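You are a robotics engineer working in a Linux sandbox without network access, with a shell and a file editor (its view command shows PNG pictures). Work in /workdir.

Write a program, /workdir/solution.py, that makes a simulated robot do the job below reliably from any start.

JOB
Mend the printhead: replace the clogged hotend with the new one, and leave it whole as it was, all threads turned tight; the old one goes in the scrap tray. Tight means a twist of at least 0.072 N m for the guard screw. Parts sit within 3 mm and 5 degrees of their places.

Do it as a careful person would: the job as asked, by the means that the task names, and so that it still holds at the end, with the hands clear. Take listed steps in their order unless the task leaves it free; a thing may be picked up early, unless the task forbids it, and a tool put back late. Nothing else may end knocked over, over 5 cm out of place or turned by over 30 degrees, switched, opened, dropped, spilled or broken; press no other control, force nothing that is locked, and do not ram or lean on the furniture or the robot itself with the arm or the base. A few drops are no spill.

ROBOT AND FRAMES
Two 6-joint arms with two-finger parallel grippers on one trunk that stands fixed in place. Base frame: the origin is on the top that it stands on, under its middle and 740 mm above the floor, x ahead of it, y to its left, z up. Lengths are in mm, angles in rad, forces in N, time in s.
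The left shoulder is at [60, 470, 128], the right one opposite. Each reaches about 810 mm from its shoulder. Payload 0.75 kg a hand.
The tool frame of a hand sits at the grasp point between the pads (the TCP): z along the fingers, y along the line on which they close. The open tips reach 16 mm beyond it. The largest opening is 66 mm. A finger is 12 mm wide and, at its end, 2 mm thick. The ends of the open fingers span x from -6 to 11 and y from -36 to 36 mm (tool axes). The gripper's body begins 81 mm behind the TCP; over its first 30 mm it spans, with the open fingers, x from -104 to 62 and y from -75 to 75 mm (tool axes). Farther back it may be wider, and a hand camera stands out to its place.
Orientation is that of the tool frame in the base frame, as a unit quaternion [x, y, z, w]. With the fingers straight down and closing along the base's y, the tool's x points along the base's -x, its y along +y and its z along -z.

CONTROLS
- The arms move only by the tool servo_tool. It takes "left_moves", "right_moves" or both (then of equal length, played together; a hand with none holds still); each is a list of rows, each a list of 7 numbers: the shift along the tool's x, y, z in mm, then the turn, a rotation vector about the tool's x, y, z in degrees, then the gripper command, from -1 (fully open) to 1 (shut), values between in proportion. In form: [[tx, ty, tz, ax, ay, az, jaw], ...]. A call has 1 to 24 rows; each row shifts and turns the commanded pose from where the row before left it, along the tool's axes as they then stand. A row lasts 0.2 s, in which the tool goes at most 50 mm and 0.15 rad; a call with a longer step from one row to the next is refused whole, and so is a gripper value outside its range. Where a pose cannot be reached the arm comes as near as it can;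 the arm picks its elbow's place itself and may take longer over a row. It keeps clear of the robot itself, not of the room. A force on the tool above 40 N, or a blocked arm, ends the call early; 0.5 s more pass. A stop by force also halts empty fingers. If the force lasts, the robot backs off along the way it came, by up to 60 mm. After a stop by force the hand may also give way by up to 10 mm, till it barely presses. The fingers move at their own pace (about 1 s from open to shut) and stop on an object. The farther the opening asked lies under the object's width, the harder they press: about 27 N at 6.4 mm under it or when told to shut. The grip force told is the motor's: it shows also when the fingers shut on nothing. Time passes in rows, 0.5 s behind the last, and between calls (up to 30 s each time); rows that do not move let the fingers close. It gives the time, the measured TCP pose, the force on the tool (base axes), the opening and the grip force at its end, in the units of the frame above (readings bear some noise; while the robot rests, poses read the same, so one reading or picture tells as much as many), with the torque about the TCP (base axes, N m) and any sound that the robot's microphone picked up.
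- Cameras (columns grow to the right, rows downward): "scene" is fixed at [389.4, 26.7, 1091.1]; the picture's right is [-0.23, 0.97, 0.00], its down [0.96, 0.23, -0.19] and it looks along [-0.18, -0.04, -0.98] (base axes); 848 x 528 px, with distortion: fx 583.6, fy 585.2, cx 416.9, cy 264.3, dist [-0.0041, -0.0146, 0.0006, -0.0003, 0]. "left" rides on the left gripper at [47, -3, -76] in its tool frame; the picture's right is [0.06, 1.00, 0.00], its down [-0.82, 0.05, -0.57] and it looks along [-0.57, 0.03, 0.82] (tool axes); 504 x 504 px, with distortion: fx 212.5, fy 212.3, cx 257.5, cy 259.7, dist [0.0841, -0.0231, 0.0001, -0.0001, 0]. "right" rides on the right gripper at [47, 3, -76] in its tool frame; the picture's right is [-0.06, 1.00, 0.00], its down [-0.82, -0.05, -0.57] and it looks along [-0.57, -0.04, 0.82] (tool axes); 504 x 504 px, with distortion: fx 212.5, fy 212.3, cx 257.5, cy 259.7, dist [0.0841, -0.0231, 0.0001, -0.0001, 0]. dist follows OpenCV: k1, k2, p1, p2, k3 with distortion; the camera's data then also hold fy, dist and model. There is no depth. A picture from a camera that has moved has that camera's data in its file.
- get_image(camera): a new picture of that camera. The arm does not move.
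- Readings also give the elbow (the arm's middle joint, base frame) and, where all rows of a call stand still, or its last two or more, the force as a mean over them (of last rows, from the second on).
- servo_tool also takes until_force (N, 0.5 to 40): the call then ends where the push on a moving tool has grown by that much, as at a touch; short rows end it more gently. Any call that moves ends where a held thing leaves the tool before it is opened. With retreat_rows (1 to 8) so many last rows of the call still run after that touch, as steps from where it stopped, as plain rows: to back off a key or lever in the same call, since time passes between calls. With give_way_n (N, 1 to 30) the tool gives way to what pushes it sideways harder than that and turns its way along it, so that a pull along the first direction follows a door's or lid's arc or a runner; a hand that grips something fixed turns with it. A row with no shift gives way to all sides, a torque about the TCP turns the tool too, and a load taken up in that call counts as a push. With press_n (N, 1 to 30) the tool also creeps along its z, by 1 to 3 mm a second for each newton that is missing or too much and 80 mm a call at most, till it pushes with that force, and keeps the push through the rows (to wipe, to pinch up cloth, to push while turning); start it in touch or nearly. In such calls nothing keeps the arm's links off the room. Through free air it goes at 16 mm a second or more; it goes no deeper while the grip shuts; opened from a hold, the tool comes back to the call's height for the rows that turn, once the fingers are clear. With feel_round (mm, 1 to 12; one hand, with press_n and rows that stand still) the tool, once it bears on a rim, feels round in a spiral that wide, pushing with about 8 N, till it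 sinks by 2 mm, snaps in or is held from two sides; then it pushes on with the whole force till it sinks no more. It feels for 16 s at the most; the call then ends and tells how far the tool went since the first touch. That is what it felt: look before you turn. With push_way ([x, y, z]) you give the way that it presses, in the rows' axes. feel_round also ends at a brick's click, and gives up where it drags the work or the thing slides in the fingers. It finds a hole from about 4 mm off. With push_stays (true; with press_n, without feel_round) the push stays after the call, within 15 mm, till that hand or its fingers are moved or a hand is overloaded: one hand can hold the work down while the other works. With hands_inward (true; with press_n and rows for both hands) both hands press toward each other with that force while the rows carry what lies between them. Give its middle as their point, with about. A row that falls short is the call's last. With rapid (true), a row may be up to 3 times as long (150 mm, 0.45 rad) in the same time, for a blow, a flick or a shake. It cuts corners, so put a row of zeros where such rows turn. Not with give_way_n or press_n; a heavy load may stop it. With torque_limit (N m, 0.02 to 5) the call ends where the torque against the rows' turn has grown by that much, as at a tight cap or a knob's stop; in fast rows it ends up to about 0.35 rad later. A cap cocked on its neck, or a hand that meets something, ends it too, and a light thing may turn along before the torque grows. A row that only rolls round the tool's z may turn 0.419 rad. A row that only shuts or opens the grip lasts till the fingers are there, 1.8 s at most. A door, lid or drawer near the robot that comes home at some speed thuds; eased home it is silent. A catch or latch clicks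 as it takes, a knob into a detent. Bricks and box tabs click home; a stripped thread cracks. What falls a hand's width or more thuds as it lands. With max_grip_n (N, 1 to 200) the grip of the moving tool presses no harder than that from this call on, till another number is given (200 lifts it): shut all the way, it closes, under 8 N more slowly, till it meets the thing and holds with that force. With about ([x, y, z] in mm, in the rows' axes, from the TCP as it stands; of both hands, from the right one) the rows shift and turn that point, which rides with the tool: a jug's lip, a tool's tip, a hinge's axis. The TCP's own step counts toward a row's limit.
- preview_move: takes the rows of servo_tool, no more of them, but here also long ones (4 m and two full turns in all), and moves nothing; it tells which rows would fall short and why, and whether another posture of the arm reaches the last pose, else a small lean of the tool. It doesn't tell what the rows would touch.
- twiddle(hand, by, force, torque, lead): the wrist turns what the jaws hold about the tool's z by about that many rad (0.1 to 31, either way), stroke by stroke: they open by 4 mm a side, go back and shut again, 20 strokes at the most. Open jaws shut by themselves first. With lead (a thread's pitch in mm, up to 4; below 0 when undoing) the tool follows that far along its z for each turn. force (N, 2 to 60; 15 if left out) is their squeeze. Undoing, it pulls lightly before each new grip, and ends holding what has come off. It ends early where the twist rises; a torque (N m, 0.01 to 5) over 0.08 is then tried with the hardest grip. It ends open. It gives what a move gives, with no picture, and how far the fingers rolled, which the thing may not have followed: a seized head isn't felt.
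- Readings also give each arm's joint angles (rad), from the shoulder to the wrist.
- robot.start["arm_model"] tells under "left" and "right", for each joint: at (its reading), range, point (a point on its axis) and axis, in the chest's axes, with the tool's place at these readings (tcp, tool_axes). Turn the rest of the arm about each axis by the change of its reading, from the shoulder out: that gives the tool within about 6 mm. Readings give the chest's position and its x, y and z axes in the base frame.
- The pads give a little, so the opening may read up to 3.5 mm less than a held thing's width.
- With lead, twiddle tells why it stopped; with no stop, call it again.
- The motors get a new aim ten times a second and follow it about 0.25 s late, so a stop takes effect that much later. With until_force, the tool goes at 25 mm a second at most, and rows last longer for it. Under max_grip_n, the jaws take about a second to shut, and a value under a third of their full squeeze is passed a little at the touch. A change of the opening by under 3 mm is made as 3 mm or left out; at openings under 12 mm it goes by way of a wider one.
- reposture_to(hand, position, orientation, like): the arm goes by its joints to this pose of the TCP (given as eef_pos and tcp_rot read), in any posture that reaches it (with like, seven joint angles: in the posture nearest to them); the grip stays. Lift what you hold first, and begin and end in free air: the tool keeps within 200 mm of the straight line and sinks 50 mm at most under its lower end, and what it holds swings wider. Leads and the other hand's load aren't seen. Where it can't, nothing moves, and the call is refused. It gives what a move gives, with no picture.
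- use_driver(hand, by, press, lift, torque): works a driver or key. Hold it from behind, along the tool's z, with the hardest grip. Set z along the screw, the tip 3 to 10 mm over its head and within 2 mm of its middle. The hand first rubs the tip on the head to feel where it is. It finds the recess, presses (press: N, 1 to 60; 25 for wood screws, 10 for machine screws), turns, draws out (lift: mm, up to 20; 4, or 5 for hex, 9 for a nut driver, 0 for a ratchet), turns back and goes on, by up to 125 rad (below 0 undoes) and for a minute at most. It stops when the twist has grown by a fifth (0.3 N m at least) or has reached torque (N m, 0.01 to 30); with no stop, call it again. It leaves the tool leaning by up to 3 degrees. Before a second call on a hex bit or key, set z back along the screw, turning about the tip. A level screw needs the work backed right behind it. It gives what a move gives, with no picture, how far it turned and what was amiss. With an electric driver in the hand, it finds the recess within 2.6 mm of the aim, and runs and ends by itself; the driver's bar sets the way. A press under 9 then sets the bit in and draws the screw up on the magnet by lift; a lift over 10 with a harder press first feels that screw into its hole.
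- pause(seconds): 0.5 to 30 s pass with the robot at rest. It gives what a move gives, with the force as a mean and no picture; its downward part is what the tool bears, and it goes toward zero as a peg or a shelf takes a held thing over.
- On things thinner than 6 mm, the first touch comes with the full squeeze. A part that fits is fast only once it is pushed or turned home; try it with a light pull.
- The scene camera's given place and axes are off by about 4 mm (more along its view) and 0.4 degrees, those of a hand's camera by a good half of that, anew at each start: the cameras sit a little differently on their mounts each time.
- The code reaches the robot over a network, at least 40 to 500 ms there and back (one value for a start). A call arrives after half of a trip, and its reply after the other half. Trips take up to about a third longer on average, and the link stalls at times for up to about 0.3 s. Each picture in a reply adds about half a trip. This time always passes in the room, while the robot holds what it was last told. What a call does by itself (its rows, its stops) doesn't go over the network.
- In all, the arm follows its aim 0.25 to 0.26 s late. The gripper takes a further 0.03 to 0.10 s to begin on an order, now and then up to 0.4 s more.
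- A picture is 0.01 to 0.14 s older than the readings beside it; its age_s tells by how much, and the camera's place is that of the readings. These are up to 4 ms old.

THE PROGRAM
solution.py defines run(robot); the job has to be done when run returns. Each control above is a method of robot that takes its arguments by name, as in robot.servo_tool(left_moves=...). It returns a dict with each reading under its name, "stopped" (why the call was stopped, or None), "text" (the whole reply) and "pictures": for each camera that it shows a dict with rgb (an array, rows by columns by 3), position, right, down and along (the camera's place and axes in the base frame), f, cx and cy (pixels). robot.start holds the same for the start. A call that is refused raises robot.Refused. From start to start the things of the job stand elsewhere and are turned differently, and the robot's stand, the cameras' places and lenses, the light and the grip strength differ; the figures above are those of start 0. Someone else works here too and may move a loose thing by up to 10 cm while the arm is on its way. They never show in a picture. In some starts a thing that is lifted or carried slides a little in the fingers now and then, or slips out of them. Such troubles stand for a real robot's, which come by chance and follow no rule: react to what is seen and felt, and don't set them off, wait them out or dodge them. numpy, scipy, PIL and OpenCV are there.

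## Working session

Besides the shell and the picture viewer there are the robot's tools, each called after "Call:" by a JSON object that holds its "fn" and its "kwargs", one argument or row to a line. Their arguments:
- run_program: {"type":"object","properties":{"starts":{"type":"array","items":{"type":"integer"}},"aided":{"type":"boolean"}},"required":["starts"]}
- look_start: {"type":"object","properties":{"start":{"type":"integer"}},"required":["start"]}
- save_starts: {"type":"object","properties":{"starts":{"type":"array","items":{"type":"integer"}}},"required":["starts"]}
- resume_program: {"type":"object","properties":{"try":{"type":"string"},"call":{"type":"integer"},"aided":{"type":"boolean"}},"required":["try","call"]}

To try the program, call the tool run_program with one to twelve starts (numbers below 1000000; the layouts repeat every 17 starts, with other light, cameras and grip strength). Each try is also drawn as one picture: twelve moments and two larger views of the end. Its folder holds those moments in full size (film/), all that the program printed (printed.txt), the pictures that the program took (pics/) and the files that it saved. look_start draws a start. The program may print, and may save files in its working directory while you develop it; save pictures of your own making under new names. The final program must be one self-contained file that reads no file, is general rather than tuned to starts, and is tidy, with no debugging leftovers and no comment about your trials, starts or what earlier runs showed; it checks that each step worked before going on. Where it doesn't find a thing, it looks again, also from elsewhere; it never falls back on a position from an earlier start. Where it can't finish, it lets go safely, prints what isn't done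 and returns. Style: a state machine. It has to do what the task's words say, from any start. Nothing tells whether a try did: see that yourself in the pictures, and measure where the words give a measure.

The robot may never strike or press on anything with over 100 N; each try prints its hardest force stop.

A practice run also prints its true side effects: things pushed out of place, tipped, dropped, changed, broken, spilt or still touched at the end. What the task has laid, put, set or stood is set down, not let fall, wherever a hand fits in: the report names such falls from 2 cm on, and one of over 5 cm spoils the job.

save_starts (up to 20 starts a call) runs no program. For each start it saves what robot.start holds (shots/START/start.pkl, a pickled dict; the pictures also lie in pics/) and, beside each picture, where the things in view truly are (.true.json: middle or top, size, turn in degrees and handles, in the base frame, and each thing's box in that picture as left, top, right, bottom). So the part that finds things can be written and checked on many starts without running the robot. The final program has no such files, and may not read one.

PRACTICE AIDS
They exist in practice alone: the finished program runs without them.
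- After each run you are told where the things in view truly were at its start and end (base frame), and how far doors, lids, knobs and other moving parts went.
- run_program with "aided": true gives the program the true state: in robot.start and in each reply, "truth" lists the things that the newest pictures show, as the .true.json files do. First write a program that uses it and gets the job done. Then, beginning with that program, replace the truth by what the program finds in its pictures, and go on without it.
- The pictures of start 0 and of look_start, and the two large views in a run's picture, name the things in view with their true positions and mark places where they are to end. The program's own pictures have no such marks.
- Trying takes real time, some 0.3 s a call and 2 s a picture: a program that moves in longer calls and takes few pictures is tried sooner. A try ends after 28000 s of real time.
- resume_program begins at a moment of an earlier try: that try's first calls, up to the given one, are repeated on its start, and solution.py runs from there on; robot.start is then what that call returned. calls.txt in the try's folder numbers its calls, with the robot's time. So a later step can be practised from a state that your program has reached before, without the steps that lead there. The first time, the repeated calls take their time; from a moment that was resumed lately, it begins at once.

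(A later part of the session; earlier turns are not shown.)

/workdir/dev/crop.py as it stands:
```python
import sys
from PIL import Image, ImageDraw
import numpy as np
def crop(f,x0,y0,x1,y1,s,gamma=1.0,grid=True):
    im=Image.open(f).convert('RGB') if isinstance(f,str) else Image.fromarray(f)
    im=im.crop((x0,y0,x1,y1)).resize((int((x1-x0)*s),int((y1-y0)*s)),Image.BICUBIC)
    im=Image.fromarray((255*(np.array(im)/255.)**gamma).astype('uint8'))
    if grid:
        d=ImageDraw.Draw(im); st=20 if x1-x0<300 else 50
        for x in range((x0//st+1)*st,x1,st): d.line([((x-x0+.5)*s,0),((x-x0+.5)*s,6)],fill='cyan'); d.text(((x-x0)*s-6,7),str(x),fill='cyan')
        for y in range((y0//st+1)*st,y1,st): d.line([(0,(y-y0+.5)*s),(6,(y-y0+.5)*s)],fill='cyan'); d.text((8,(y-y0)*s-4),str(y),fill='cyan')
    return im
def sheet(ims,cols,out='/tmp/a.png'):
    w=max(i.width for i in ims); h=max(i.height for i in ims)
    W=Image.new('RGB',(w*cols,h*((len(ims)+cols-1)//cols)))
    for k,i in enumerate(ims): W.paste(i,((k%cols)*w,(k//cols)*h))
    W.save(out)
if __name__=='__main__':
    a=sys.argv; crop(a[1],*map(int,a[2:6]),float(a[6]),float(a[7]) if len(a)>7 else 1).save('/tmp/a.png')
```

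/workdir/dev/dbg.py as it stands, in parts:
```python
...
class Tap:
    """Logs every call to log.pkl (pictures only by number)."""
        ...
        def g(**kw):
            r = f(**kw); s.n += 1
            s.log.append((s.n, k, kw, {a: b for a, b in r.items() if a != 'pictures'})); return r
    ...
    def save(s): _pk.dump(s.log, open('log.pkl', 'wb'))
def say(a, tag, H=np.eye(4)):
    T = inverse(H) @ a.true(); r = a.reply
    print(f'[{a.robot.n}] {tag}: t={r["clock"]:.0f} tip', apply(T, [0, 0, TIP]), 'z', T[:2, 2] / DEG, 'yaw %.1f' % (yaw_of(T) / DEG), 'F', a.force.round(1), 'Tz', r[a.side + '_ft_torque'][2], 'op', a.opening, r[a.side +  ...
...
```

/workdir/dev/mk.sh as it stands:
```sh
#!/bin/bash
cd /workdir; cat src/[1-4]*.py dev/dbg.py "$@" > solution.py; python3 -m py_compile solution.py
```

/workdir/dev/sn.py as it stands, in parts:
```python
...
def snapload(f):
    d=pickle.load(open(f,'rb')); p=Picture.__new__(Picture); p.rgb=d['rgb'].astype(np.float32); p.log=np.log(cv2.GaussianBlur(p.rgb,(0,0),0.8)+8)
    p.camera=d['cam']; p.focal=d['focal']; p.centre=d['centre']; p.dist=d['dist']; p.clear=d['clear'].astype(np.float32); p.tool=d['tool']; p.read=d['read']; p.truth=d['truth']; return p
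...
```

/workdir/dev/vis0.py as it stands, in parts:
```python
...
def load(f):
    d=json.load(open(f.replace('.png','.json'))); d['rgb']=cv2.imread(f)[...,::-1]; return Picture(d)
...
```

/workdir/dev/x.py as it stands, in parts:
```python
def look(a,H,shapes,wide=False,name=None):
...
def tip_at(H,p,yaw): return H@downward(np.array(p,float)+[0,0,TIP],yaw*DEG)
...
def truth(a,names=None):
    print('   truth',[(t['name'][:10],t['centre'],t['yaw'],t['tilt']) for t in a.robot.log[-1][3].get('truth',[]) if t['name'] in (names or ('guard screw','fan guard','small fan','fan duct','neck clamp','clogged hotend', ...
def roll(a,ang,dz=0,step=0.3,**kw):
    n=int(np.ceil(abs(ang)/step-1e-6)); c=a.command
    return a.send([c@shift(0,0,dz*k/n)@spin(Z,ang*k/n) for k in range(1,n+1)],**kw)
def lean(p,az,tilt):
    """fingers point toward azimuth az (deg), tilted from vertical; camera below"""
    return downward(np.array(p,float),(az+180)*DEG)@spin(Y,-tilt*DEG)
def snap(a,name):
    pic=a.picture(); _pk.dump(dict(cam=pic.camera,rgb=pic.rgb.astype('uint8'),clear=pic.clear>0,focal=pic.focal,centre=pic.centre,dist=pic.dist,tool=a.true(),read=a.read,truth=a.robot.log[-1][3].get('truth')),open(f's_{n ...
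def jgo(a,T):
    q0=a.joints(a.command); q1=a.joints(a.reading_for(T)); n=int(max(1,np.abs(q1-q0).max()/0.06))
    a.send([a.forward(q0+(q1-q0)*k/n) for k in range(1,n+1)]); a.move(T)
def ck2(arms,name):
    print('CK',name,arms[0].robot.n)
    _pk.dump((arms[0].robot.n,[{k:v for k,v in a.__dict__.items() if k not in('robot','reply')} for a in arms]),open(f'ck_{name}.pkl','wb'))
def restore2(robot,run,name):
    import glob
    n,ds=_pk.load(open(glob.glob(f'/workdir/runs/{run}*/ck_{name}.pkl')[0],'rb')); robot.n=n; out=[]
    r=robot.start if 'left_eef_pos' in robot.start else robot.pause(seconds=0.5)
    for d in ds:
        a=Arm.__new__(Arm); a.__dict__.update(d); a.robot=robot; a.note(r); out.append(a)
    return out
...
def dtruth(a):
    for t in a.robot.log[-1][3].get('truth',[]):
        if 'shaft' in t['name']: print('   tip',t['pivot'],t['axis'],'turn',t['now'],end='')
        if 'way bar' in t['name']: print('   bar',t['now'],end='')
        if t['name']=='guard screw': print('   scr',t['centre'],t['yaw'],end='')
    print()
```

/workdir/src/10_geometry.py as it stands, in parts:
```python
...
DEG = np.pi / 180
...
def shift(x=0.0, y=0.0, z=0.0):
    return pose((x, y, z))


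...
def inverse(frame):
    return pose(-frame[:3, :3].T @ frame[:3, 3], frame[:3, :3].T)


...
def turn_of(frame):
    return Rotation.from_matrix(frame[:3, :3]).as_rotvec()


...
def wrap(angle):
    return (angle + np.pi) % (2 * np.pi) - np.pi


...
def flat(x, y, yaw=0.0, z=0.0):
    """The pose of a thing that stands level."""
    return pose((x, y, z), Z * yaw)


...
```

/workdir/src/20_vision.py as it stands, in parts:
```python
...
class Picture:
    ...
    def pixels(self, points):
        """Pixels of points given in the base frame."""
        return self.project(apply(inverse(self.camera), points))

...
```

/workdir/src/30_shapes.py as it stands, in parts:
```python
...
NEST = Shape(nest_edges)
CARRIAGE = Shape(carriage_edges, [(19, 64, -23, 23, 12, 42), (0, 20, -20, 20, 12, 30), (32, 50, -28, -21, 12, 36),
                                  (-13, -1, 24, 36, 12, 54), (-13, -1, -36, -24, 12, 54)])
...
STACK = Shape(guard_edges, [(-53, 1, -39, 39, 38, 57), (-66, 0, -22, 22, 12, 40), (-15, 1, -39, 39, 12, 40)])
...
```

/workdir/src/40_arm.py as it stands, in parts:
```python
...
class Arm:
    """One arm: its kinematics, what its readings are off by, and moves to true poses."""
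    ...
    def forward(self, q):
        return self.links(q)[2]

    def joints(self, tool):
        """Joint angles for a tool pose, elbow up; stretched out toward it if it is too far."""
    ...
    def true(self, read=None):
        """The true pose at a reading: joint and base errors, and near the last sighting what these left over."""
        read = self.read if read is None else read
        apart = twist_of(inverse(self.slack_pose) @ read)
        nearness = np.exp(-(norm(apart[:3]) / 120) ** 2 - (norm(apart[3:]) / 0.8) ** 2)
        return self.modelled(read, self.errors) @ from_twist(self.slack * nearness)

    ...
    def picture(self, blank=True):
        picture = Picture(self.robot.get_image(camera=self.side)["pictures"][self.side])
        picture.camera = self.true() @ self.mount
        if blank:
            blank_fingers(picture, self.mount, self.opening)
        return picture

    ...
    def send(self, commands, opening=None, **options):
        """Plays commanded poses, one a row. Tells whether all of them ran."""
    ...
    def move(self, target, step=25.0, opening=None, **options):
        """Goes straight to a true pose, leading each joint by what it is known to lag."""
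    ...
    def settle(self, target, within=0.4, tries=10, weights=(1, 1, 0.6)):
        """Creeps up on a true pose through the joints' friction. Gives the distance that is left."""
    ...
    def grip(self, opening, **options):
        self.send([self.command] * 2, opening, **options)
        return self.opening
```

```bash
cd /workdir && python3 - <<'E'
import sys; sys.path.insert(0,'dev')
from crop import *
import json,glob
# find the scene pictures in which the leaflet is largest
res=[]
for f in glob.glob('shots/*/pics/000_*.true.json'):
    d=json.load(open(f)); d=d if isinstance(d,list) else d['things']
    for t in d:
        if t['name']=='leaflet' and 'box' in t:
            b=t['box']; res.append(((b[2]-b[0])*(b[3]-b[1]),f,b))
res.sort(reverse=True)
for r in res[:12]: print(r)
E
```

```text
(203073, 'shots/11/pics/000_left.true.json', [-9, 140, 524, 521])
(196224, 'shots/13/pics/000_left.true.json', [-9, 75, 429, 523])
(193749, 'shots/1/pics/000_left.true.json', [-9, 115, 484, 508])
(185668, 'shots/7/pics/000_left.true.json', [-9, 150, 523, 499])
(157850, 'shots/14/pics/000_left.true.json', [-8, 169, 443, 519])
(149734, 'shots/5/pics/000_left.true.json', [-8, 174, 435, 512])
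(140151, 'shots/13/pics/000_right.true.json', [183, 107, 524, 518])
(124292, 'shots/6/pics/000_left.true.json', [-9, 109, 377, 431])
(122850, 'shots/8/pics/000_left.true.json', [-9, 47, 369, 372])
(121912, 'shots/15/pics/000_left.true.json', [-8, 169, 384, 480])
(116640, 'shots/2/pics/000_left.true.json', [29, 176, 434, 464])
(116353, 'shots/4/pics/000_left.true.json', [-9, 114, 370, 421])
```

```bash
cd /workdir && python3 - <<'E'
import sys; sys.path.insert(0,'dev')
from crop import *
import json,glob
res=[]
for f in glob.glob('shots/*/pics/000_scene.true.json'):
    d=json.load(open(f)); d=d if isinstance(d,list) else d['things']
    for t in d:
        if t['name']=='leaflet' and 'box' in t:
            b=t['box']; res.append(((min(b[2],848)-max(b[0],0))*(min(b[3],528)-max(b[1],0)),f,b))
res.sort(reverse=True)
for r in res[:6]: print(r)
ims=[Image.open(f'shots/{s}/pics/000_scene.png').convert('RGB').resize((424,264)) for s in range(17)]
sheet(ims,4)
E
```

```text
(109032, 'shots/4/pics/000_scene.true.json', [18, 141, 372, 449])
(106913, 'shots/10/pics/000_scene.true.json', [1, 82, 324, 413])
(101748, 'shots/13/pics/000_scene.true.json', [-19, -8, 366, 278])
(96068, 'shots/15/pics/000_scene.true.json', [-19, 73, 292, 402])
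(92960, 'shots/11/pics/000_scene.true.json', [-19, 151, 332, 431])
(87406, 'shots/9/pics/000_scene.true.json', [47, 126, 321, 445])
```

View /tmp/a.png

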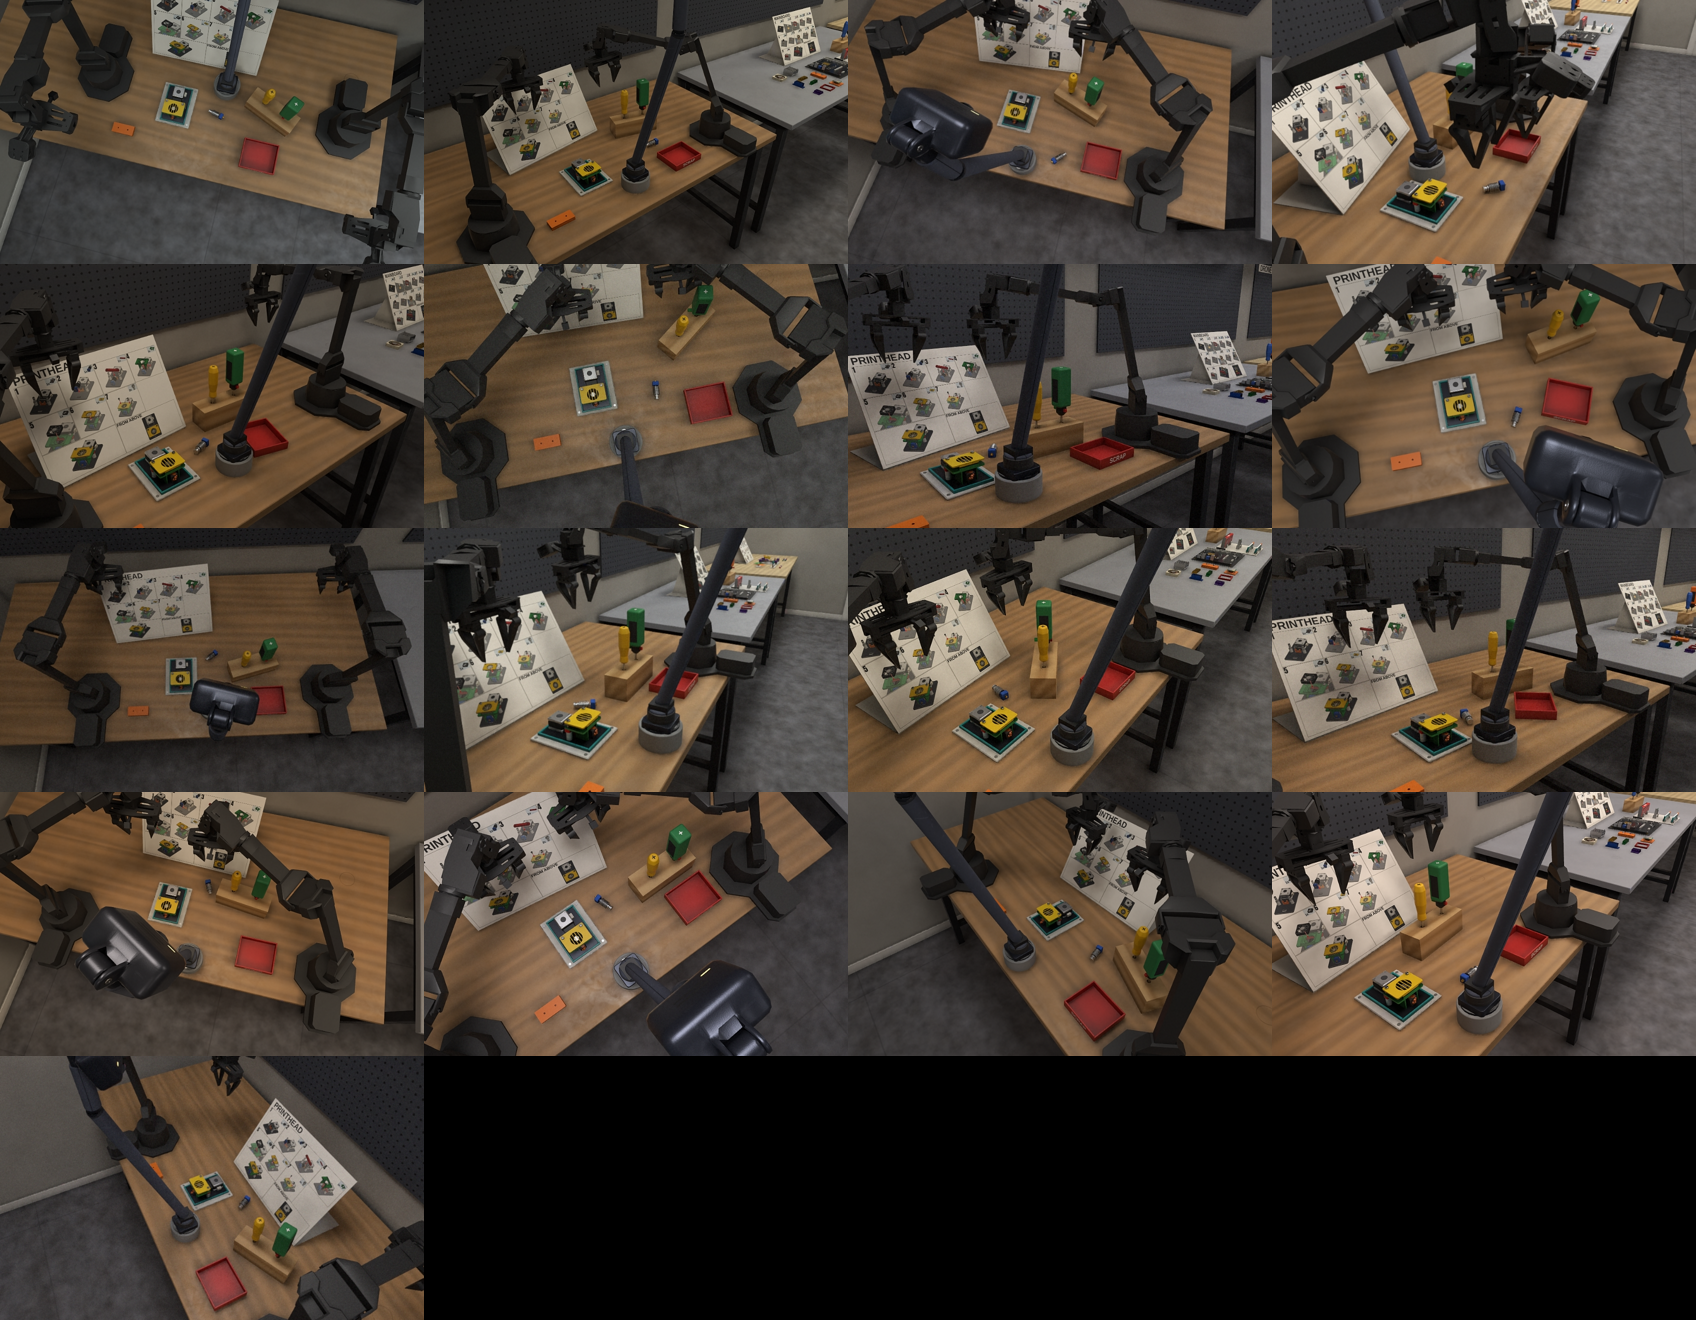

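```bash
cd /workdir && cat > /tmp/k.py <<'E'
exec(open('/workdir/dev/sn.py').read())
class R: start=pickle.load(open('/workdir/shots/2/start.pkl','rb'))
arms={s:Arm(R,s) for s in ('left','right')}
G=[]
for r in ('014','015','016','017'):
    try: G+=pickle.load(open(glob.glob(f'/workdir/runs/{r}*/gaps.pkl')[0],'rb'))
    except Exception as e: print(r,e)
def jac(a,q):
    T=a.forward(q); J=np.zeros((6,6))
    for k in range(6):
        U=a.forward(q+np.eye(6)[k]*1e-5); J[:3,k]=(U[:3,3]-T[:3,3])/1e-5/1000; J[3:,k]=turn_of(U@inverse(T))/1e-5
    return J
for side in arms:
    a=arms[side]; g=np.array([wrap(c-q) for s,c,q,w,T in G if s==side]); t=np.array([-jac(a,q).T@w for s,c,q,w,T in G if s==side])
    print(side,len(g))
    for k in range(6):
        A=np.c_[t[:,k],np.ones(len(g))]; c=np.linalg.lstsq(A,g[:,k],rcond=None)[0]
        print(k,'K',round(1/c[0],1),'off mrad',round(c[1]*1e3,1),'res',round(np.std(A@c-g[:,k])*1e3,1),'gap sd',round(g[:,k].std()*1e3,1))
E
python3 /tmp/k.py; python3 - <<'E'
import pickle
L=pickle.load(open('/workdir/runs/016_start2/log.pkl','rb'))
print(L[-2][3]['text']); print(L[-2][3].keys())
E
```

```text
014 list index out of range
left 12
0 K -1884.0 off mrad 1.1 res 3.9 gap sd 3.9
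1 K 201.8 off mrad 6.3 res 5.4 gap sd 6.3
2 K 327.3 off mrad -2.3 res 2.7 gap sd 6.7
3 K -289.7 off mrad 6.1 res 4.9 gap sd 5.1
4 K -571.2 off mrad -2.2 res 3.2 gap sd 3.7
5 K 14.0 off mrad 2.0 res 5.8 gap sd 8.2
right 57
0 K 346.9 off mrad -4.0 res 3.7 gap sd 3.9
1 K 293.7 off mrad 0.2 res 7.6 gap sd 11.9
2 K 263.5 off mrad -5.1 res 3.7 gap sd 12.0
3 K -100.4 off mrad 15.2 res 9.9 gap sd 10.1
4 K 1103.4 off mrad -4.7 res 5.8 gap sd 5.9
5 K 47.9 off mrad -8.4 res 9.0 gap sd 9.1
clock: 135.8
left_eef_pos: [245.2, 147.6, 131.0]
left_tcp_rot: [0.843, 0.504, -0.159, 0.099]
left_contact_force: [-1.6, 1.8, 0.8]
left_ft_torque: [0.04, 0.0, 0.03]
left_opening: 66.0
left_gripper_force: 0.0
left_joint angles: [0.866, -0.002, 0.0, 1.953, 0.396, 1.075, -1.372]
left_elbow: [98.1, 425.1, 427.9]
right_eef_pos: [179.4, 56.7, 210.5]
right_tcp_rot: [-0.58, 0.715, 0.249, 0.3]
right_contact_force: [0.9, 4.2, 13.6]
right_ft_torque: [-0.47, 0.17, -0.06]
right_opening: 41.6
right_gripper_force: 32.1
right_joint angles: [1.339, 0.152, 0.0, 1.641, 0.049, 0.55, -0.056]
right_elbow: [83.9, -369.0, 415.9]
right joints allow a turn about the tool's z of: [3.142, -2.967]
chest position: [-0.1, 0.0, 127.9]
chest axes: [[1.0, 0.0, 0.0001], [0.0, 1.0, 0.0], [-0.0001, 0.0, 1.0]]
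dict_keys(['stopped', 'text', 'clock', 'left_eef_pos', 'left_tcp_rot', 'left_contact_force', 'left_ft_torque', 'left_opening', 'left_gripper_force', 'left_joint angles', 'left_elbow', 'right_eef_pos', 'right_tcp_rot', 'right_contact_force', 'right_ft_torque', 'right_opening', 'right_gripper_force', 'right_joint angles', 'right_elbow', "right joints allow a turn about the tool's z of", 'chest position', 'chest axes', 'truth'])
```

```bash
cd /workdir && cat >> dev/x.py <<'E'
STIFF=np.array([240,240,240,75,75,15.])
def jac(a,q):
    T=a.forward(q); J=np.zeros((6,6))
    for k in range(6):
        U=a.forward(q+np.eye(6)[k]*1e-5); J[:3,k]=(U[:3,3]-T[:3,3])/1e-5/1000; J[3:,k]=turn_of(U@inverse(T))/1e-5
    return J
def press(b,forces,st,rows=1):
    home=b.read.copy(); q0=b.joints(home); integ=wrap(b.joints(b.command)-q0); J=jac(b,q0)
    for F in forces:
        goal=b.joints(shift(0,0,b.read[2,3]-home[2,3])@home)
        integ+=0.7*(goal-b.joints(b.read))
        b.send([b.forward(goal+integ+J.T@[0,0,-F,0,0,0]/STIFF)]*rows); st(F)
E
cat > dev/e10.py <<'E'
def run(robot):
    robot=Tap(robot); H=flat(188,70); S=[NEST,CARRIAGE,STACK]
    try:
        a,b=restore2(robot,'016','at'); a.picture(); held=b.held
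        def st(F=0): 
            T=b.true()@held; print(F,'est',T[:3,3].round(1),(T[:2,2]/DEG).round(1),'F',b.force,b.reply.get('sound') or '',b.reply['stopped'] or '',b.reply['clock'],end=''); dtruth(b)
        st()
        press(b,[4,8,12,15,18,20,22,22,22,22,22,22,22,22,22,22,22,22],st)
        snap(a,'n'); ck2([a,b],'out')
        T=b.true()
        for z in (0,3,8,15,30): b.move(shift(0,0,z)@T,4); st()
        snap(a,'m'); ck2([a,b],'up')
    finally: robot.save(); _pk.dump(GAPS,open('gaps.pkl','wb'))
E
dev/mk.sh dev/x.py dev/e10.py
```

```text
(no output)
```

Call:
{"fn": "resume_program", "kwargs": {
  "try": "016_start2",
  "call": 103,
  "aided": true
}}

```text
start 2: the program ran to its end; ended at 148 s after 26 calls; force stops 0; side effects: ph drivers power is still touched; picture: runs/018_start2/film.png
truly, at the start (base frame, mm): new hotend middle [41.0, -123.0, 11.0], turned -133.0 degrees; neck clamp middle [181.0, 70.0, 35.0], turned -90.0 degrees; fan duct middle [162.0, 70.0, 29.0], turned -90.0 degrees; small fan middle [159.0, 70.0, 49.0], turned -90.0 degrees; fan guard middle [162.0, 70.0, 53.0], turned -90.0 degrees; guard screw middle [181.0, 40.0, 54.0], turned -90.0 degrees; clogged hotend middle [156.0, 70.0, 23.0], turned -90.0 degrees; scrap tray top [68.0, -275.0, 4.0], turned -90.0 degrees; electric cross screwdriver middle [247.0, -191.0, 159.0], turned -111.0 degrees; cross screwdriver middle [276.0, -113.0, 101.0], turned -111.0 degrees; way bar (green end pushed in: it drives in; red: o middle [252.0, -193.0, 108.0], slid to -5.0 (shut -5.0, open 5.0); leaflet middle [482.0, 96.0, 133.0], turned -84.0 degrees; tool block middle [261.0, -151.0, 35.0], turned -111.0 degrees; printhead carriage middle [188.0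, 70.0, 30.0], turned -90.0 degrees; scrap tray middle [68.0, -275.0, 13.0], turned -90.0 degrees
truly, at the end (base frame, mm): new hotend middle [41.0, -123.0, 11.0], turned -133.0 degrees; neck clamp middle [181.0, 70.0, 35.0], turned -90.0 degrees; fan duct middle [162.0, 70.0, 29.0], turned -90.0 degrees; small fan middle [159.0, 70.0, 49.0], turned -90.0 degrees; fan guard middle [162.0, 70.0, 54.0], turned -90.0 degrees; guard screw middle [181.0, 100.0, 54.0], turned -89.0 degrees; guard screw middle [181.0, 40.0, 58.0], turned 89.0 degrees; clogged hotend middle [156.0, 70.0, 23.0], turned -90.0 degrees; scrap tray top [68.0, -275.0, 4.0], turned -90.0 degrees; electric cross screwdriver middle [180.0, 43.0, 237.0], turned -100.0 degrees; way bar (green end pushed in: it drives in; red: o middle [185.0, 41.0, 187.0], slid to -5.0 (shut -5.0, open 5.0); electric cross screwdriver shaft middle [180.0, 41.0, 133.0], turned to 12789.7 degrees (shut 0.0, open 360.0); printhead carriage middle [188.0, 70.0, 30.0], turned -90.0 degrees; cross screwdriver middle [275.0, -114.0, 101.0], turned -111.0 degrees; leaflet middle [482.0, 96.0, 133.0], turned -84.0 degrees; screw block middle [48.0, 240.0, 7.0], turned -90.0 degrees
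truly, parts that move: way bar (green end pushed in: it drives in; red: o slides from -5 (shut) to 5 (open) mm: -5 at the start, -5 to -5 on the way, -5 at the end; electric cross screwdriver shaft turns from 0 (shut) to 360 (open) degrees: -0 at the start, -0 to 12789.7 on the way, 12789.7 at the end
33.5   scr [181.0, 100.0, 54.0] -89.0   scr [181.0, 40.0, 58.0] 161.0   bar -5.0   tip [181.0, 40.0, 62.0] [0.0, 0.01, 1.0] turn 6026.6
22 est [181.4  42.3  63.3] [-0.   0.3] F [-0.1  5.2 20.5]   134.3   scr [181.0, 100.0, 54.0] -89.0   scr [181.0, 40.0, 58.0] 142.0   bar -5.0   tip [181.0, 40.0, 62.0] [0.0, 0.01, 1.0] turn 6727.5
22 est [181.5  42.2  63.3] [-0.1  0.3] F [ 1.2  6.9 18.6]   135.1   scr [181.0, 100.0, 54.0] -89.0   scr [181.0, 40.0, 58.0] 132.0   bar -5.0   tip [181.0, 40.0, 62.0] [0.0, 0.01, 1.0] turn 7437.6
22 est [181.3  42.4  63.3] [0.  0.2] F [ 0.3  6.4 18.7]   135.9   scr [181.0, 100.0, 54.0] -89.0   scr [181.0, 40.0, 58.0] 113.0   bar -5.0   tip [181.0, 40.0, 62.0] [0.0, 0.01, 1.0] turn 8139.0
22 est [181.4  42.4  63. ] [0.  0.2] F [ 1.1  8.5 18.9]   136.7   scr [181.0, 100.0, 54.0] -89.0   scr [181.0, 39.0, 58.0] 104.0   bar -5.0   tip [181.0, 39.0, 62.0] [0.0, 0.01, 1.0] turn 8849.4
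22 est [181.4  42.3  63. ] [0.  0.2] F [ 1.6 10.4 21.3]   137.4   scr [181.0, 100.0, 54.0] -89.0   scr [181.0, 39.0, 58.0] 94.0   bar -5.0   tip [181.0, 39.0, 62.0] [0.0, 0.01, 1.0] turn 9560.0
22 est [181.4  42.2  63. ] [0.  0.2] F [ 1.1 10.3 21.2]   138.2   scr [181.0, 100.0, 54.0] -89.0   scr [181.0, 39.0, 58.0] 85.0   bar -5.0   tip [181.0, 39.0, 62.0] [0.0, 0.01, 1.0] turn 10270.5
22 est [181.3  41.9  63. ] [0.1 0.3] F [ 1.5 10.2 21. ]   139.0   scr [181.0, 100.0, 54.0] -89.0   scr [181.0, 39.0, 58.0] 66.0   bar -5.0   tip [181.0, 39.0, 62.0] [0.0, 0.01, 1.0] turn 10972.0
CK out 123
0 est [181.8  41.4  63.6] [0.  0.3] F [-1.2 -6.2 -3.5]   142.6   scr [181.0, 100.0, 54.0] -89.0   scr [181.0, 39.0, 58.0] 85.0   bar -5.0   tip [181.0, 39.0, 62.0] [0.0, 0.01, 1.0] turn 12789.7
0 est [181.7  42.3  65.7] [0.1 0.2] F [ -2.  -11.9  -8.5]   143.7   scr [181.0, 100.0, 54.0] -89.0   scr [181.0, 40.0, 58.0] 89.0   bar -5.0   tip [181.0, 40.0, 65.0] [0.0, 0.01, 1.0] turn 12789.7
0 est [181.6  42.2  69.4] [-0.1  0.4] F [-0.1 -5.5 -5.2]   144.9   scr [181.0, 100.0, 54.0] -89.0   scr [181.0, 40.0, 58.0] 89.0   bar -5.0   tip [181.0, 40.0, 68.0] [0.0, 0.01, 1.0] turn 12789.7
0 est [181.1  42.3  72.8] [0.  0.4] F [-1.  -5.1 -9.6]   146.1   scr [181.0, 100.0, 54.0] -89.0   scr [181.0, 40.0, 58.0] 89.0   bar -5.0   tip [180.0, 40.0, 72.0] [0.0, 0.01, 1.0] turn 12789.7
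0 est [180.1  42.2  85.1] [0.3 0.8] F [-0.3 -2.3 -9.4]   147.9   scr [181.0, 100.0, 54.0] -89.0   scr [181.0, 40.0, 58.0] 89.0   bar -5.0   tip [179.0, 40.0, 84.0] [0.0, 0.02, 1.0] turn 12789.7
CK up 129
```

```bash
cd /workdir && head -12 runs/018_start2/printed.txt | cut -c1-200; python3 - <<'E'
exec(open('/workdir/dev/sn.py').read())
ims=[]
for n in 'nm':
    p=snapload(f'runs/018_start2/s_{n}.pkl'); c=p.pixels(np.array([[181,40,60.]]))[0].astype(int)
    ims.append(crop(p.rgb.astype('uint8'),c[0]-60,c[1]-60,c[0]+60,c[1]+60,5,.7))
sheet(ims,2)
E
```

```text
0 est [181.8  42.   59.9] [0.  0.2] F [ -2.3 -11.7  -6.2]   124.7   scr [181.0, 100.0, 54.0] -90.0   scr [181.0, 40.0, 54.0] -90.0   bar -5.0   tip [181.0, 40.0, 59.0] [0.0, 0.0, 1.0] turn -0.0
4 est [181.9  42.1  59.8] [0.  0.2] F [-1.4 -9.  -1.1]   125.7   scr [181.0, 100.0, 54.0] -89.0   scr [181.0, 40.0, 54.0] -90.0   bar -5.0   tip [181.0, 40.0, 58.0] [0.0, 0.0, 1.0] turn -0.0
8 est [181.5  42.2  58.8] [0.1 0.3] F [ 0.8 -3.1  4.3]   126.5   scr [181.0, 100.0, 54.0] -89.0   scr [181.0, 40.0, 54.0] -89.0   bar -5.0   tip [181.0, 40.0, 58.0] [0.0, 0.01, 1.0] turn 11.8
12 est [181.6  42.7  59.5] [0.1 0.1] F [ 0.6 -2.8 11.8]   127.2   scr [181.0, 100.0, 54.0] -89.0   scr [181.0, 40.0, 54.0] -73.0   bar -5.0   tip [181.0, 40.0, 58.0] [0.0, 0.01, 1.0] turn 392.4
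15 est [181.4  43.4  60.9] [ 0.1 -0.2] F [ 0.2 -1.5 14.9]   128.0   scr [181.0, 100.0, 54.0] -89.0   scr [181.0, 40.0, 56.0] -93.0   bar -5.0   tip [181.0, 40.0, 60.0] [0.0, 0.01, 1.0] turn 1092.1
18 est [181.7  43.5  62.8] [-0.  0.] F [-0.1 -4.6 14.2]   128.8   scr [181.0, 100.0, 54.0] -89.0   scr [181.0, 40.0, 57.0] -114.0   bar -5.0   tip [181.0, 40.0, 61.0] [0.0, 0.01, 1.0] turn 1791.6
20 est [182.   43.2  63.3] [-0.1  0.1] F [-1.1 -5.5 12.1]   129.6   scr [181.0, 100.0, 54.0] -89.0   scr [181.0, 40.0, 58.0] -133.0   bar -5.0   tip [181.0, 40.0, 62.0] [0.0, 0.01, 1.0] turn 2492.0
22 est [181.5  43.   63.3] [0.  0.1] F [-1.4 -2.1 14.6]   130.4   scr [181.0, 100.0, 54.0] -89.0   scr [181.0, 40.0, 58.0] -142.0   bar -5.0   tip [181.0, 40.0, 62.0] [0.0, 0.01, 1.0] turn 3203.1
22 est [181.3  42.5  63.3] [0.1 0.3] F [-1.7 -1.5 14.5]   131.2   scr [181.0, 100.0, 54.0] -89.0   scr [181.0, 40.0, 58.0] -161.0   bar -5.0   tip [181.0, 40.0, 62.0] [0.0, 0.01, 1.0] turn 3904.5
22 est [181.4  42.4  63.3] [0.1 0.3] F [ 0.7  4.3 16.4]   131.9   scr [181.0, 100.0, 54.0] -89.0   scr [181.0, 40.0, 58.0] -170.0   bar -5.0   tip [181.0, 40.0, 62.0] [0.0, 0.01, 1.0] turn 4615.2
22 est [181.6  42.2  63.3] [0.1 0.3] F [ 2.3  6.8 19.7]   132.7   scr [181.0, 100.0, 54.0] -89.0   scr [181.0, 40.0, 58.0] 170.0   bar -5.0   tip [181.0, 40.0, 62.0] [0.0, 0.01, 1.0] turn 5316.5
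22 est [181.6  42.3  63.3] [-0.1  0.3] F [ 0.5  5.1 19.7]   133.5   scr [181.0, 100.0, 54.0] -89.0   scr [181.0, 40.0, 58.0] 161.0   bar -5.0   tip [181.0, 40.0, 62.0] [0.0, 0.01, 1.0] turn 6026.6
```

View /tmp/a.png

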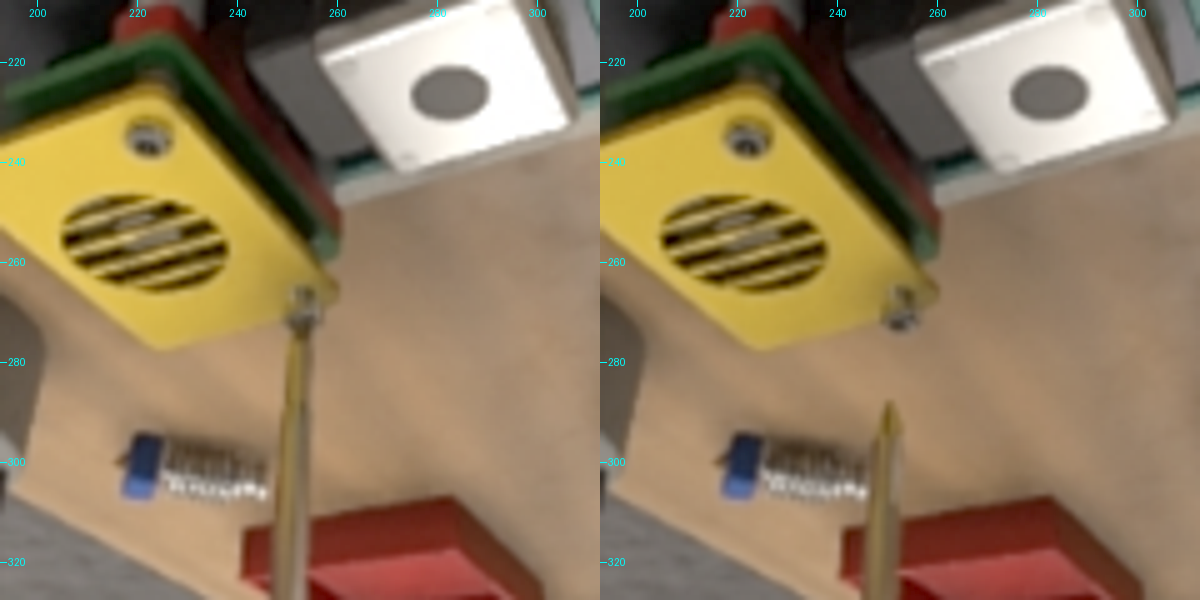

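```bash
cd /workdir
cat > dev/e11.py <<'E'
def run(robot):
    robot=Tap(robot); H=flat(188,70); S=[NEST,CARRIAGE,STACK]
    try:
        a,b=restore2(robot,'018','up'); a.picture(); held=b.held
        def st(F=0): 
            T=b.true()@held; print(F,'est',T[:3,3].round(1),(T[:2,2]/DEG).round(1),'F',b.force,b.reply.get('sound') or '',b.reply['stopped'] or '',b.reply['clock'],end=''); dtruth(b)
        jgo(a,lean((60,220,150),-60,20)); a.picture()
        tip=lambda:np.array([t['pivot'] for t in b.reply['truth'] if 'shaft' in t['name']][0])
        W=flat(182,102,-12*DEG,80); b.move(W@inverse(held)); b.picture()
        for z in (68,64):
            W[2,3]=z; b.settle(W@inverse(held)); st(); W[:2,3]+=[181,100]-tip()[:2]
        W[2,3]=60; b.move(W@inverse(held),3); st()
        press(b,[4,8,12,12,12,12,12,12,12,6,0],st)
        T=b.true()
        for z in (3,8,15,40): b.move(shift(0,0,z)@T,4); st()
        b.move(flat(200,-190,-25*DEG,130)@inverse(held))
        for k,(p,yaw) in enumerate((((-26,0,100),180),((-26,0,100),90),((-26,0,100),0))):
            jgo(a,tip_at(H,p,yaw)); look(a,H,S); snap(a,f'v{k}')
        truth(a); ck2([a,b],'free')
    finally: robot.save()
E
dev/mk.sh dev/x.py dev/e11.py
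```

```text
(no output)
```

Call:
{"fn": "resume_program", "kwargs": {
  "try": "018_start2",
  "call": 129,
  "aided": true
}}

```text
start 2: the program ran to its end; ended at 215 s after 58 calls; force stops 0; side effects: ph drivers power is still touched; picture: runs/019_start2/film.png
truly, at the start (base frame, mm): new hotend middle [41.0, -123.0, 11.0], turned -133.0 degrees; neck clamp middle [181.0, 70.0, 35.0], turned -90.0 degrees; fan duct middle [162.0, 70.0, 29.0], turned -90.0 degrees; small fan middle [159.0, 70.0, 49.0], turned -90.0 degrees; fan guard middle [162.0, 70.0, 53.0], turned -90.0 degrees; guard screw middle [181.0, 40.0, 54.0], turned -90.0 degrees; clogged hotend middle [156.0, 70.0, 23.0], turned -90.0 degrees; scrap tray top [68.0, -275.0, 4.0], turned -90.0 degrees; electric cross screwdriver middle [247.0, -191.0, 159.0], turned -111.0 degrees; cross screwdriver middle [276.0, -113.0, 101.0], turned -111.0 degrees; way bar (green end pushed in: it drives in; red: o middle [252.0, -193.0, 108.0], slid to -5.0 (shut -5.0, open 5.0); leaflet middle [482.0, 96.0, 133.0], turned -84.0 degrees; tool block middle [261.0, -151.0, 35.0], turned -111.0 degrees; printhead carriage middle [188.0, 70.0, 30.0], turned -90.0 degrees; scrap tray middle [68.0, -275.0, 13.0], turned -90.0 degrees
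truly, at the end (base frame, mm): new hotend middle [41.0, -123.0, 11.0], turned -133.0 degrees; neck clamp middle [181.0, 70.0, 35.0], turned -90.0 degrees; fan duct middle [162.0, 70.0, 29.0], turned -90.0 degrees; small fan middle [159.0, 69.0, 49.0], turned -89.0 degrees; fan guard middle [162.0, 69.0, 54.0], turned -89.0 degrees; guard screw middle [181.0, 100.0, 55.0], turned -162.0 degrees; guard screw middle [181.0, 40.0, 58.0], turned 91.0 degrees; clogged hotend middle [156.0, 70.0, 23.0], turned -90.0 degrees; scrap tray top [68.0, -275.0, 4.0], turned -90.0 degrees; electric cross screwdriver middle [199.0, -191.0, 282.0], turned -114.0 degrees; way bar (green end pushed in: it drives in; red: o middle [202.0, -196.0, 232.0], slid to -5.0 (shut -5.0, open 5.0); electric cross screwdriver shaft middle [196.0, -198.0, 179.0], turned to 17276.7 degrees (shut 0.0, open 360.0); printhead carriage middle [188.0, 70.0, 30.0], turned -90.0 degrees; cross screwdriver middle [275.0, -114.0, 101.0], turned -111.0 degrees; screw block middle [48.0, 240.0, 7.0], turned -90.0 degrees; tool block middle [260.0, -154.0, 35.0], turned -111.0 degrees
truly, parts that move: way bar (green end pushed in: it drives in; red: o slides from -5 (shut) to 5 (open) mm: -5 at the start, -5 to -5 on the way, -5 at the end; electric cross screwdriver shaft turns from 0 (shut) to 360 (open) degrees: -0 at the start, -0 to 17276.7 on the way, 17276.7 at the end
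6.4]   182.6   scr [181.0, 100.0, 55.0] -159.0   scr [181.0, 40.0, 58.0] 91.0   bar -5.0   tip [180.0, 92.0, 57.0] [0.01, 0.07, 1.0] turn 15203.5
12 est [180.8 104.2  56.5] [ 0.3 -0.2] F [ 0.2 -1.2 10.9]   183.4   scr [181.0, 100.0, 55.0] -159.0   scr [181.0, 40.0, 58.0] 91.0   bar -5.0   tip [180.0, 92.0, 57.0] [0.01, 0.07, 1.0] turn 15844.4
12 est [180.8 104.5  56.4] [ 0.3 -0.4] F [ 2.1  6.5 15.7]   184.2   scr [181.0, 100.0, 55.0] -162.0   scr [181.0, 40.0, 58.0] 91.0   bar -5.0   tip [180.0, 92.0, 57.0] [0.01, 0.07, 1.0] turn 16478.2
6 est [182.4 103.1  56.3] [-0.1 -0.1] F [ 0.4 -1.7  6.2]   185.1   scr [181.0, 100.0, 55.0] -162.0   scr [181.0, 40.0, 59.0] 91.0   bar -5.0   tip [181.0, 91.0, 57.0] [0.0, 0.08, 1.0] turn 17131.7
0 est [182.3 103.7  56.4] [-0.2 -0.2] F [-0.8 -3.1  0.1]   185.9   scr [181.0, 100.0, 55.0] -162.0   scr [181.0, 40.0, 58.0] 91.0   bar -5.0   tip [181.0, 91.0, 57.0] [0.0, 0.08, 1.0] turn 17276.7
0 est [182.1 102.8  56.1] [-0.2 -0. ] F [ -2.3 -10.9  -5.9]   187.3   scr [181.0, 100.0, 55.0] -162.0   scr [181.0, 40.0, 58.0] 91.0   bar -5.0   tip [181.0, 90.0, 57.0] [0.0, 0.08, 1.0] turn 17276.7
0 est [182.9 100.   58.7] [-0.3  0.6] F [ -1.9 -10.5  -8.1]   188.5   scr [181.0, 100.0, 55.0] -162.0   scr [181.0, 40.0, 58.0] 91.0   bar -5.0   tip [182.0, 88.0, 59.0] [0.0, 0.09, 1.0] turn 17276.7
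0 est [183.8 101.   66.2] [-0.5  0.5] F [-1.5 -8.9 -8.5]   189.9   scr [181.0, 100.0, 55.0] -162.0   scr [181.0, 40.0, 58.0] 91.0   bar -5.0   tip [182.0, 88.0, 67.0] [0.0, 0.09, 1.0] turn 17276.7
0 est [184.  102.5  91.8] [-0.5  0.5] F [ -0.9 -10.4 -10.2]   192.1   scr [181.0, 100.0, 55.0] -162.0   scr [181.0, 40.0, 58.0] 91.0   bar -5.0   tip [182.0, 89.0, 92.0] [0.0, 0.09, 1.0] turn 17276.7
[176] look [-0.15  1.23 -0.09  0.44 -0.08  0.11] +- [0.18 0.29 0.2  0.16 0.11 0.08] [86 16 50] [102  16  58]
[181] look [-0.06 -0.11  0.47 -0.08 -0.24  0.09] +- [0.25 0.17 0.22 0.11 0.14 0.07] [74 16 47] [97 16 58]
[186] look [ 0.09 -1.33  0.05 -0.27  0.02  0.53] +- [0.26 0.23 0.2  0.15 0.19 0.11] [36 16 56] [48 16 58]
   truth [('new hotend', [41.0, -123.0, 11.0], -133.0, 0), ('neck clamp', [181.0, 70.0, 35.0], -90.0, 0), ('fan duct', [162.0, 70.0, 29.0], -90.0, 0), ('small fan', [159.0, 69.0, 49.0], -89.0, 0), ('fan guard', [162.0, 69.0, 54.0], -89.0, 0), ('guard scre', [181.0, 100.0, 55.0], -162.0, 0), ('guard scre', [181.0, 40.0, 58.0], 91.0, 0), ('clogged ho', [156.0, 70.0, 23.0], -90.0, 0), ('printhead ', [188.0, 70.0, 30.0], -90.0, 0)]
CK free 187
```

```bash
cd /workdir && head -10 runs/019_start2/printed.txt | cut -c1-200
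```

```text
0 est [180.1 102.2  67.1] [0.4 0.2] F [ 2.4 11.4 -0.1]   167.5   scr [181.0, 100.0, 54.0] -89.0   scr [181.0, 40.0, 58.0] 89.0   bar -5.0   tip [180.0, 100.0, 66.0] [0.0, 0.01, 1.0] turn 12789.7
0 est [182.7 101.9  61.2] [0.1 0.1] F [-0.1  1.  -5.1]   175.3   scr [181.0, 100.0, 54.0] -89.0   scr [181.0, 40.0, 58.0] 89.0   bar -5.0   tip [182.0, 99.0, 60.0] [0.0, 0.01, 1.0] turn 12789.7
0 est [182.9 103.9  62.1] [ 0.  -0.2] F [ 0.9 -0.8  1.6]   177.1   scr [181.0, 100.0, 54.0] -89.0   scr [181.0, 40.0, 58.0] 89.0   bar -5.0   tip [182.0, 102.0, 61.0] [0.0, 0.0, 1.0] turn 12789.7
4 est [183.2 104.   62. ] [-0.2 -0.2] F [ 0.1 -3.6  4.2]   177.9   scr [181.0, 100.0, 54.0] -89.0   scr [181.0, 40.0, 58.0] 89.0   bar -5.0   tip [182.0, 102.0, 61.0] [0.0, 0.0, 1.0] turn 12833.4
8 est [185.1 102.8  61.8] [-0.5  0. ] F [ 0.8 -1.3  7.4]   178.7   scr [181.0, 100.0, 54.0] -89.0   scr [181.0, 40.0, 58.0] 89.0   bar -5.0   tip [185.0, 100.0, 61.0] [-0.01, 0.0, 1.0] turn 13202.1
12 est [184.6 103.6  58.9] [-0.3  0. ] F [0.9 3.6 9.7]   179.4   scr [181.0, 100.0, 54.0] -53.0   scr [181.0, 39.0, 58.0] 89.0   bar -5.0   tip [185.0, 103.0, 58.0] [-0.01, -0.01, 1.0] turn 13383.6
12 est [181.9 106.9  59.3] [ 0.3 -0.6] F [ 1.5  7.4 15.1]   180.2   scr [181.0, 100.0, 55.0] -21.0   scr [181.0, 39.0, 58.0] 89.0   bar -5.0   tip [182.0, 105.0, 58.0] [0.0, -0.01, 1.0] turn 13775.7
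12 est [186.  101.2  56.2] [-0.1  0.3] F [ 1.1 -2.1  9.5]   181.0   scr [181.0, 100.0, 55.0] -159.0   scr [181.0, 40.0, 58.0] 89.0   bar -5.0   tip [185.0, 89.0, 57.0] [0.0, 0.08, 1.0] turn 14123.1
12 est [182.9 103.4  56.4] [ 0.  -0.1] F [ 2.3  3.5 16. ]   181.8   scr [181.0, 100.0, 55.0] -159.0   scr [181.0, 40.0, 58.0] 89.0   bar -5.0   tip [182.0, 91.0, 57.0] [0.0, 0.07, 1.0] turn 14628.9
12 est [181.1 104.1  56.5] [ 0.3 -0.2] F [ 3.   4.3 16.4]   182.6   scr [181.0, 100.0, 55.0] -159.0   scr [181.0, 40.0, 58.0] 91.0   bar -5.0   tip [180.0, 92.0, 57.0] [0.01, 0.07, 1.0] turn 15203.5
```

```bash
cd /workdir && cat dev/e5.py; cat > dev/e12.py <<'E'
def run(robot):
    robot=Tap(robot); H=flat(188,70); S=[NEST,CARRIAGE,STACK]
    try:
        a,b=restore2(robot,'019','free'); a.picture()
        def sc(): return [(t['centre'],t['yaw'],t['tilt']) for t in a.reply['truth'] if t['name']=='guard screw' and t['centre'][1]>70]
        z=59
        jgo(a,tip_at(H,(-7,30,80),0)); a.grip(17)
        for k in range(8):
            T=tip_at(H,(-7,30,z),0)
            if k: roll(a,220*DEG,step=.4)
            else: a.move(T,8)
            m=a.settle(T,.5); a.grip(0); o=a.opening
            roll(a,-220*DEG,dz=-.5,step=.3); say(a,'stroke',H); print('    ',round(m,2),o,sc()); a.grip(17); z+=.4
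            if k==0: print(a.joints(a.read))
        ck2([a,b],'undone')
        a.move(shift(0,0,40)@a.true()); a.grip(66)
        jgo(a,tip_at(H,(-26,0,90),90)); look(a,H,S); truth(a); ck2([a,b],'free')
    finally: robot.save()
E
dev/mk.sh dev/x.py dev/e12.py
```

```text
def run(robot):
    robot=Tap(robot); H=flat(188,70)
    try:
        a,S=setup(robot,H)
        for z in (75,58):
            T=tip_at(H,(-7,30,z),0); go(a,T) if z>70 else a.move(T,opening=17); a.grip(17); a.settle(T); look(a,H,S)
        a.settle(T); a.grip(0); ck(a,'g0')
        def curve(sg,n,d):
            for k in range(n):
                ok=roll(a,sg*d*DEG); tz=[a.reply['left_ft_torque'][2]]
                g=(a.joints(a.command)-a.joints(a.read))[5]*1e3*a.sense
                print('yaw %.1f gap %.1f Tz %.2f op %.1f'%(yaw_of(a.true())/DEG,g,tz[0],a.opening),screws(a.reply)[:1],a.reply['stopped'],a.reply.get('sound'))
        curve(-1,8,1); curve(-1,6,8); ck(a,'g1'); curve(1,8,5); curve(1,22,2)
        print(a.reply['text'])
    finally: robot.save()
```

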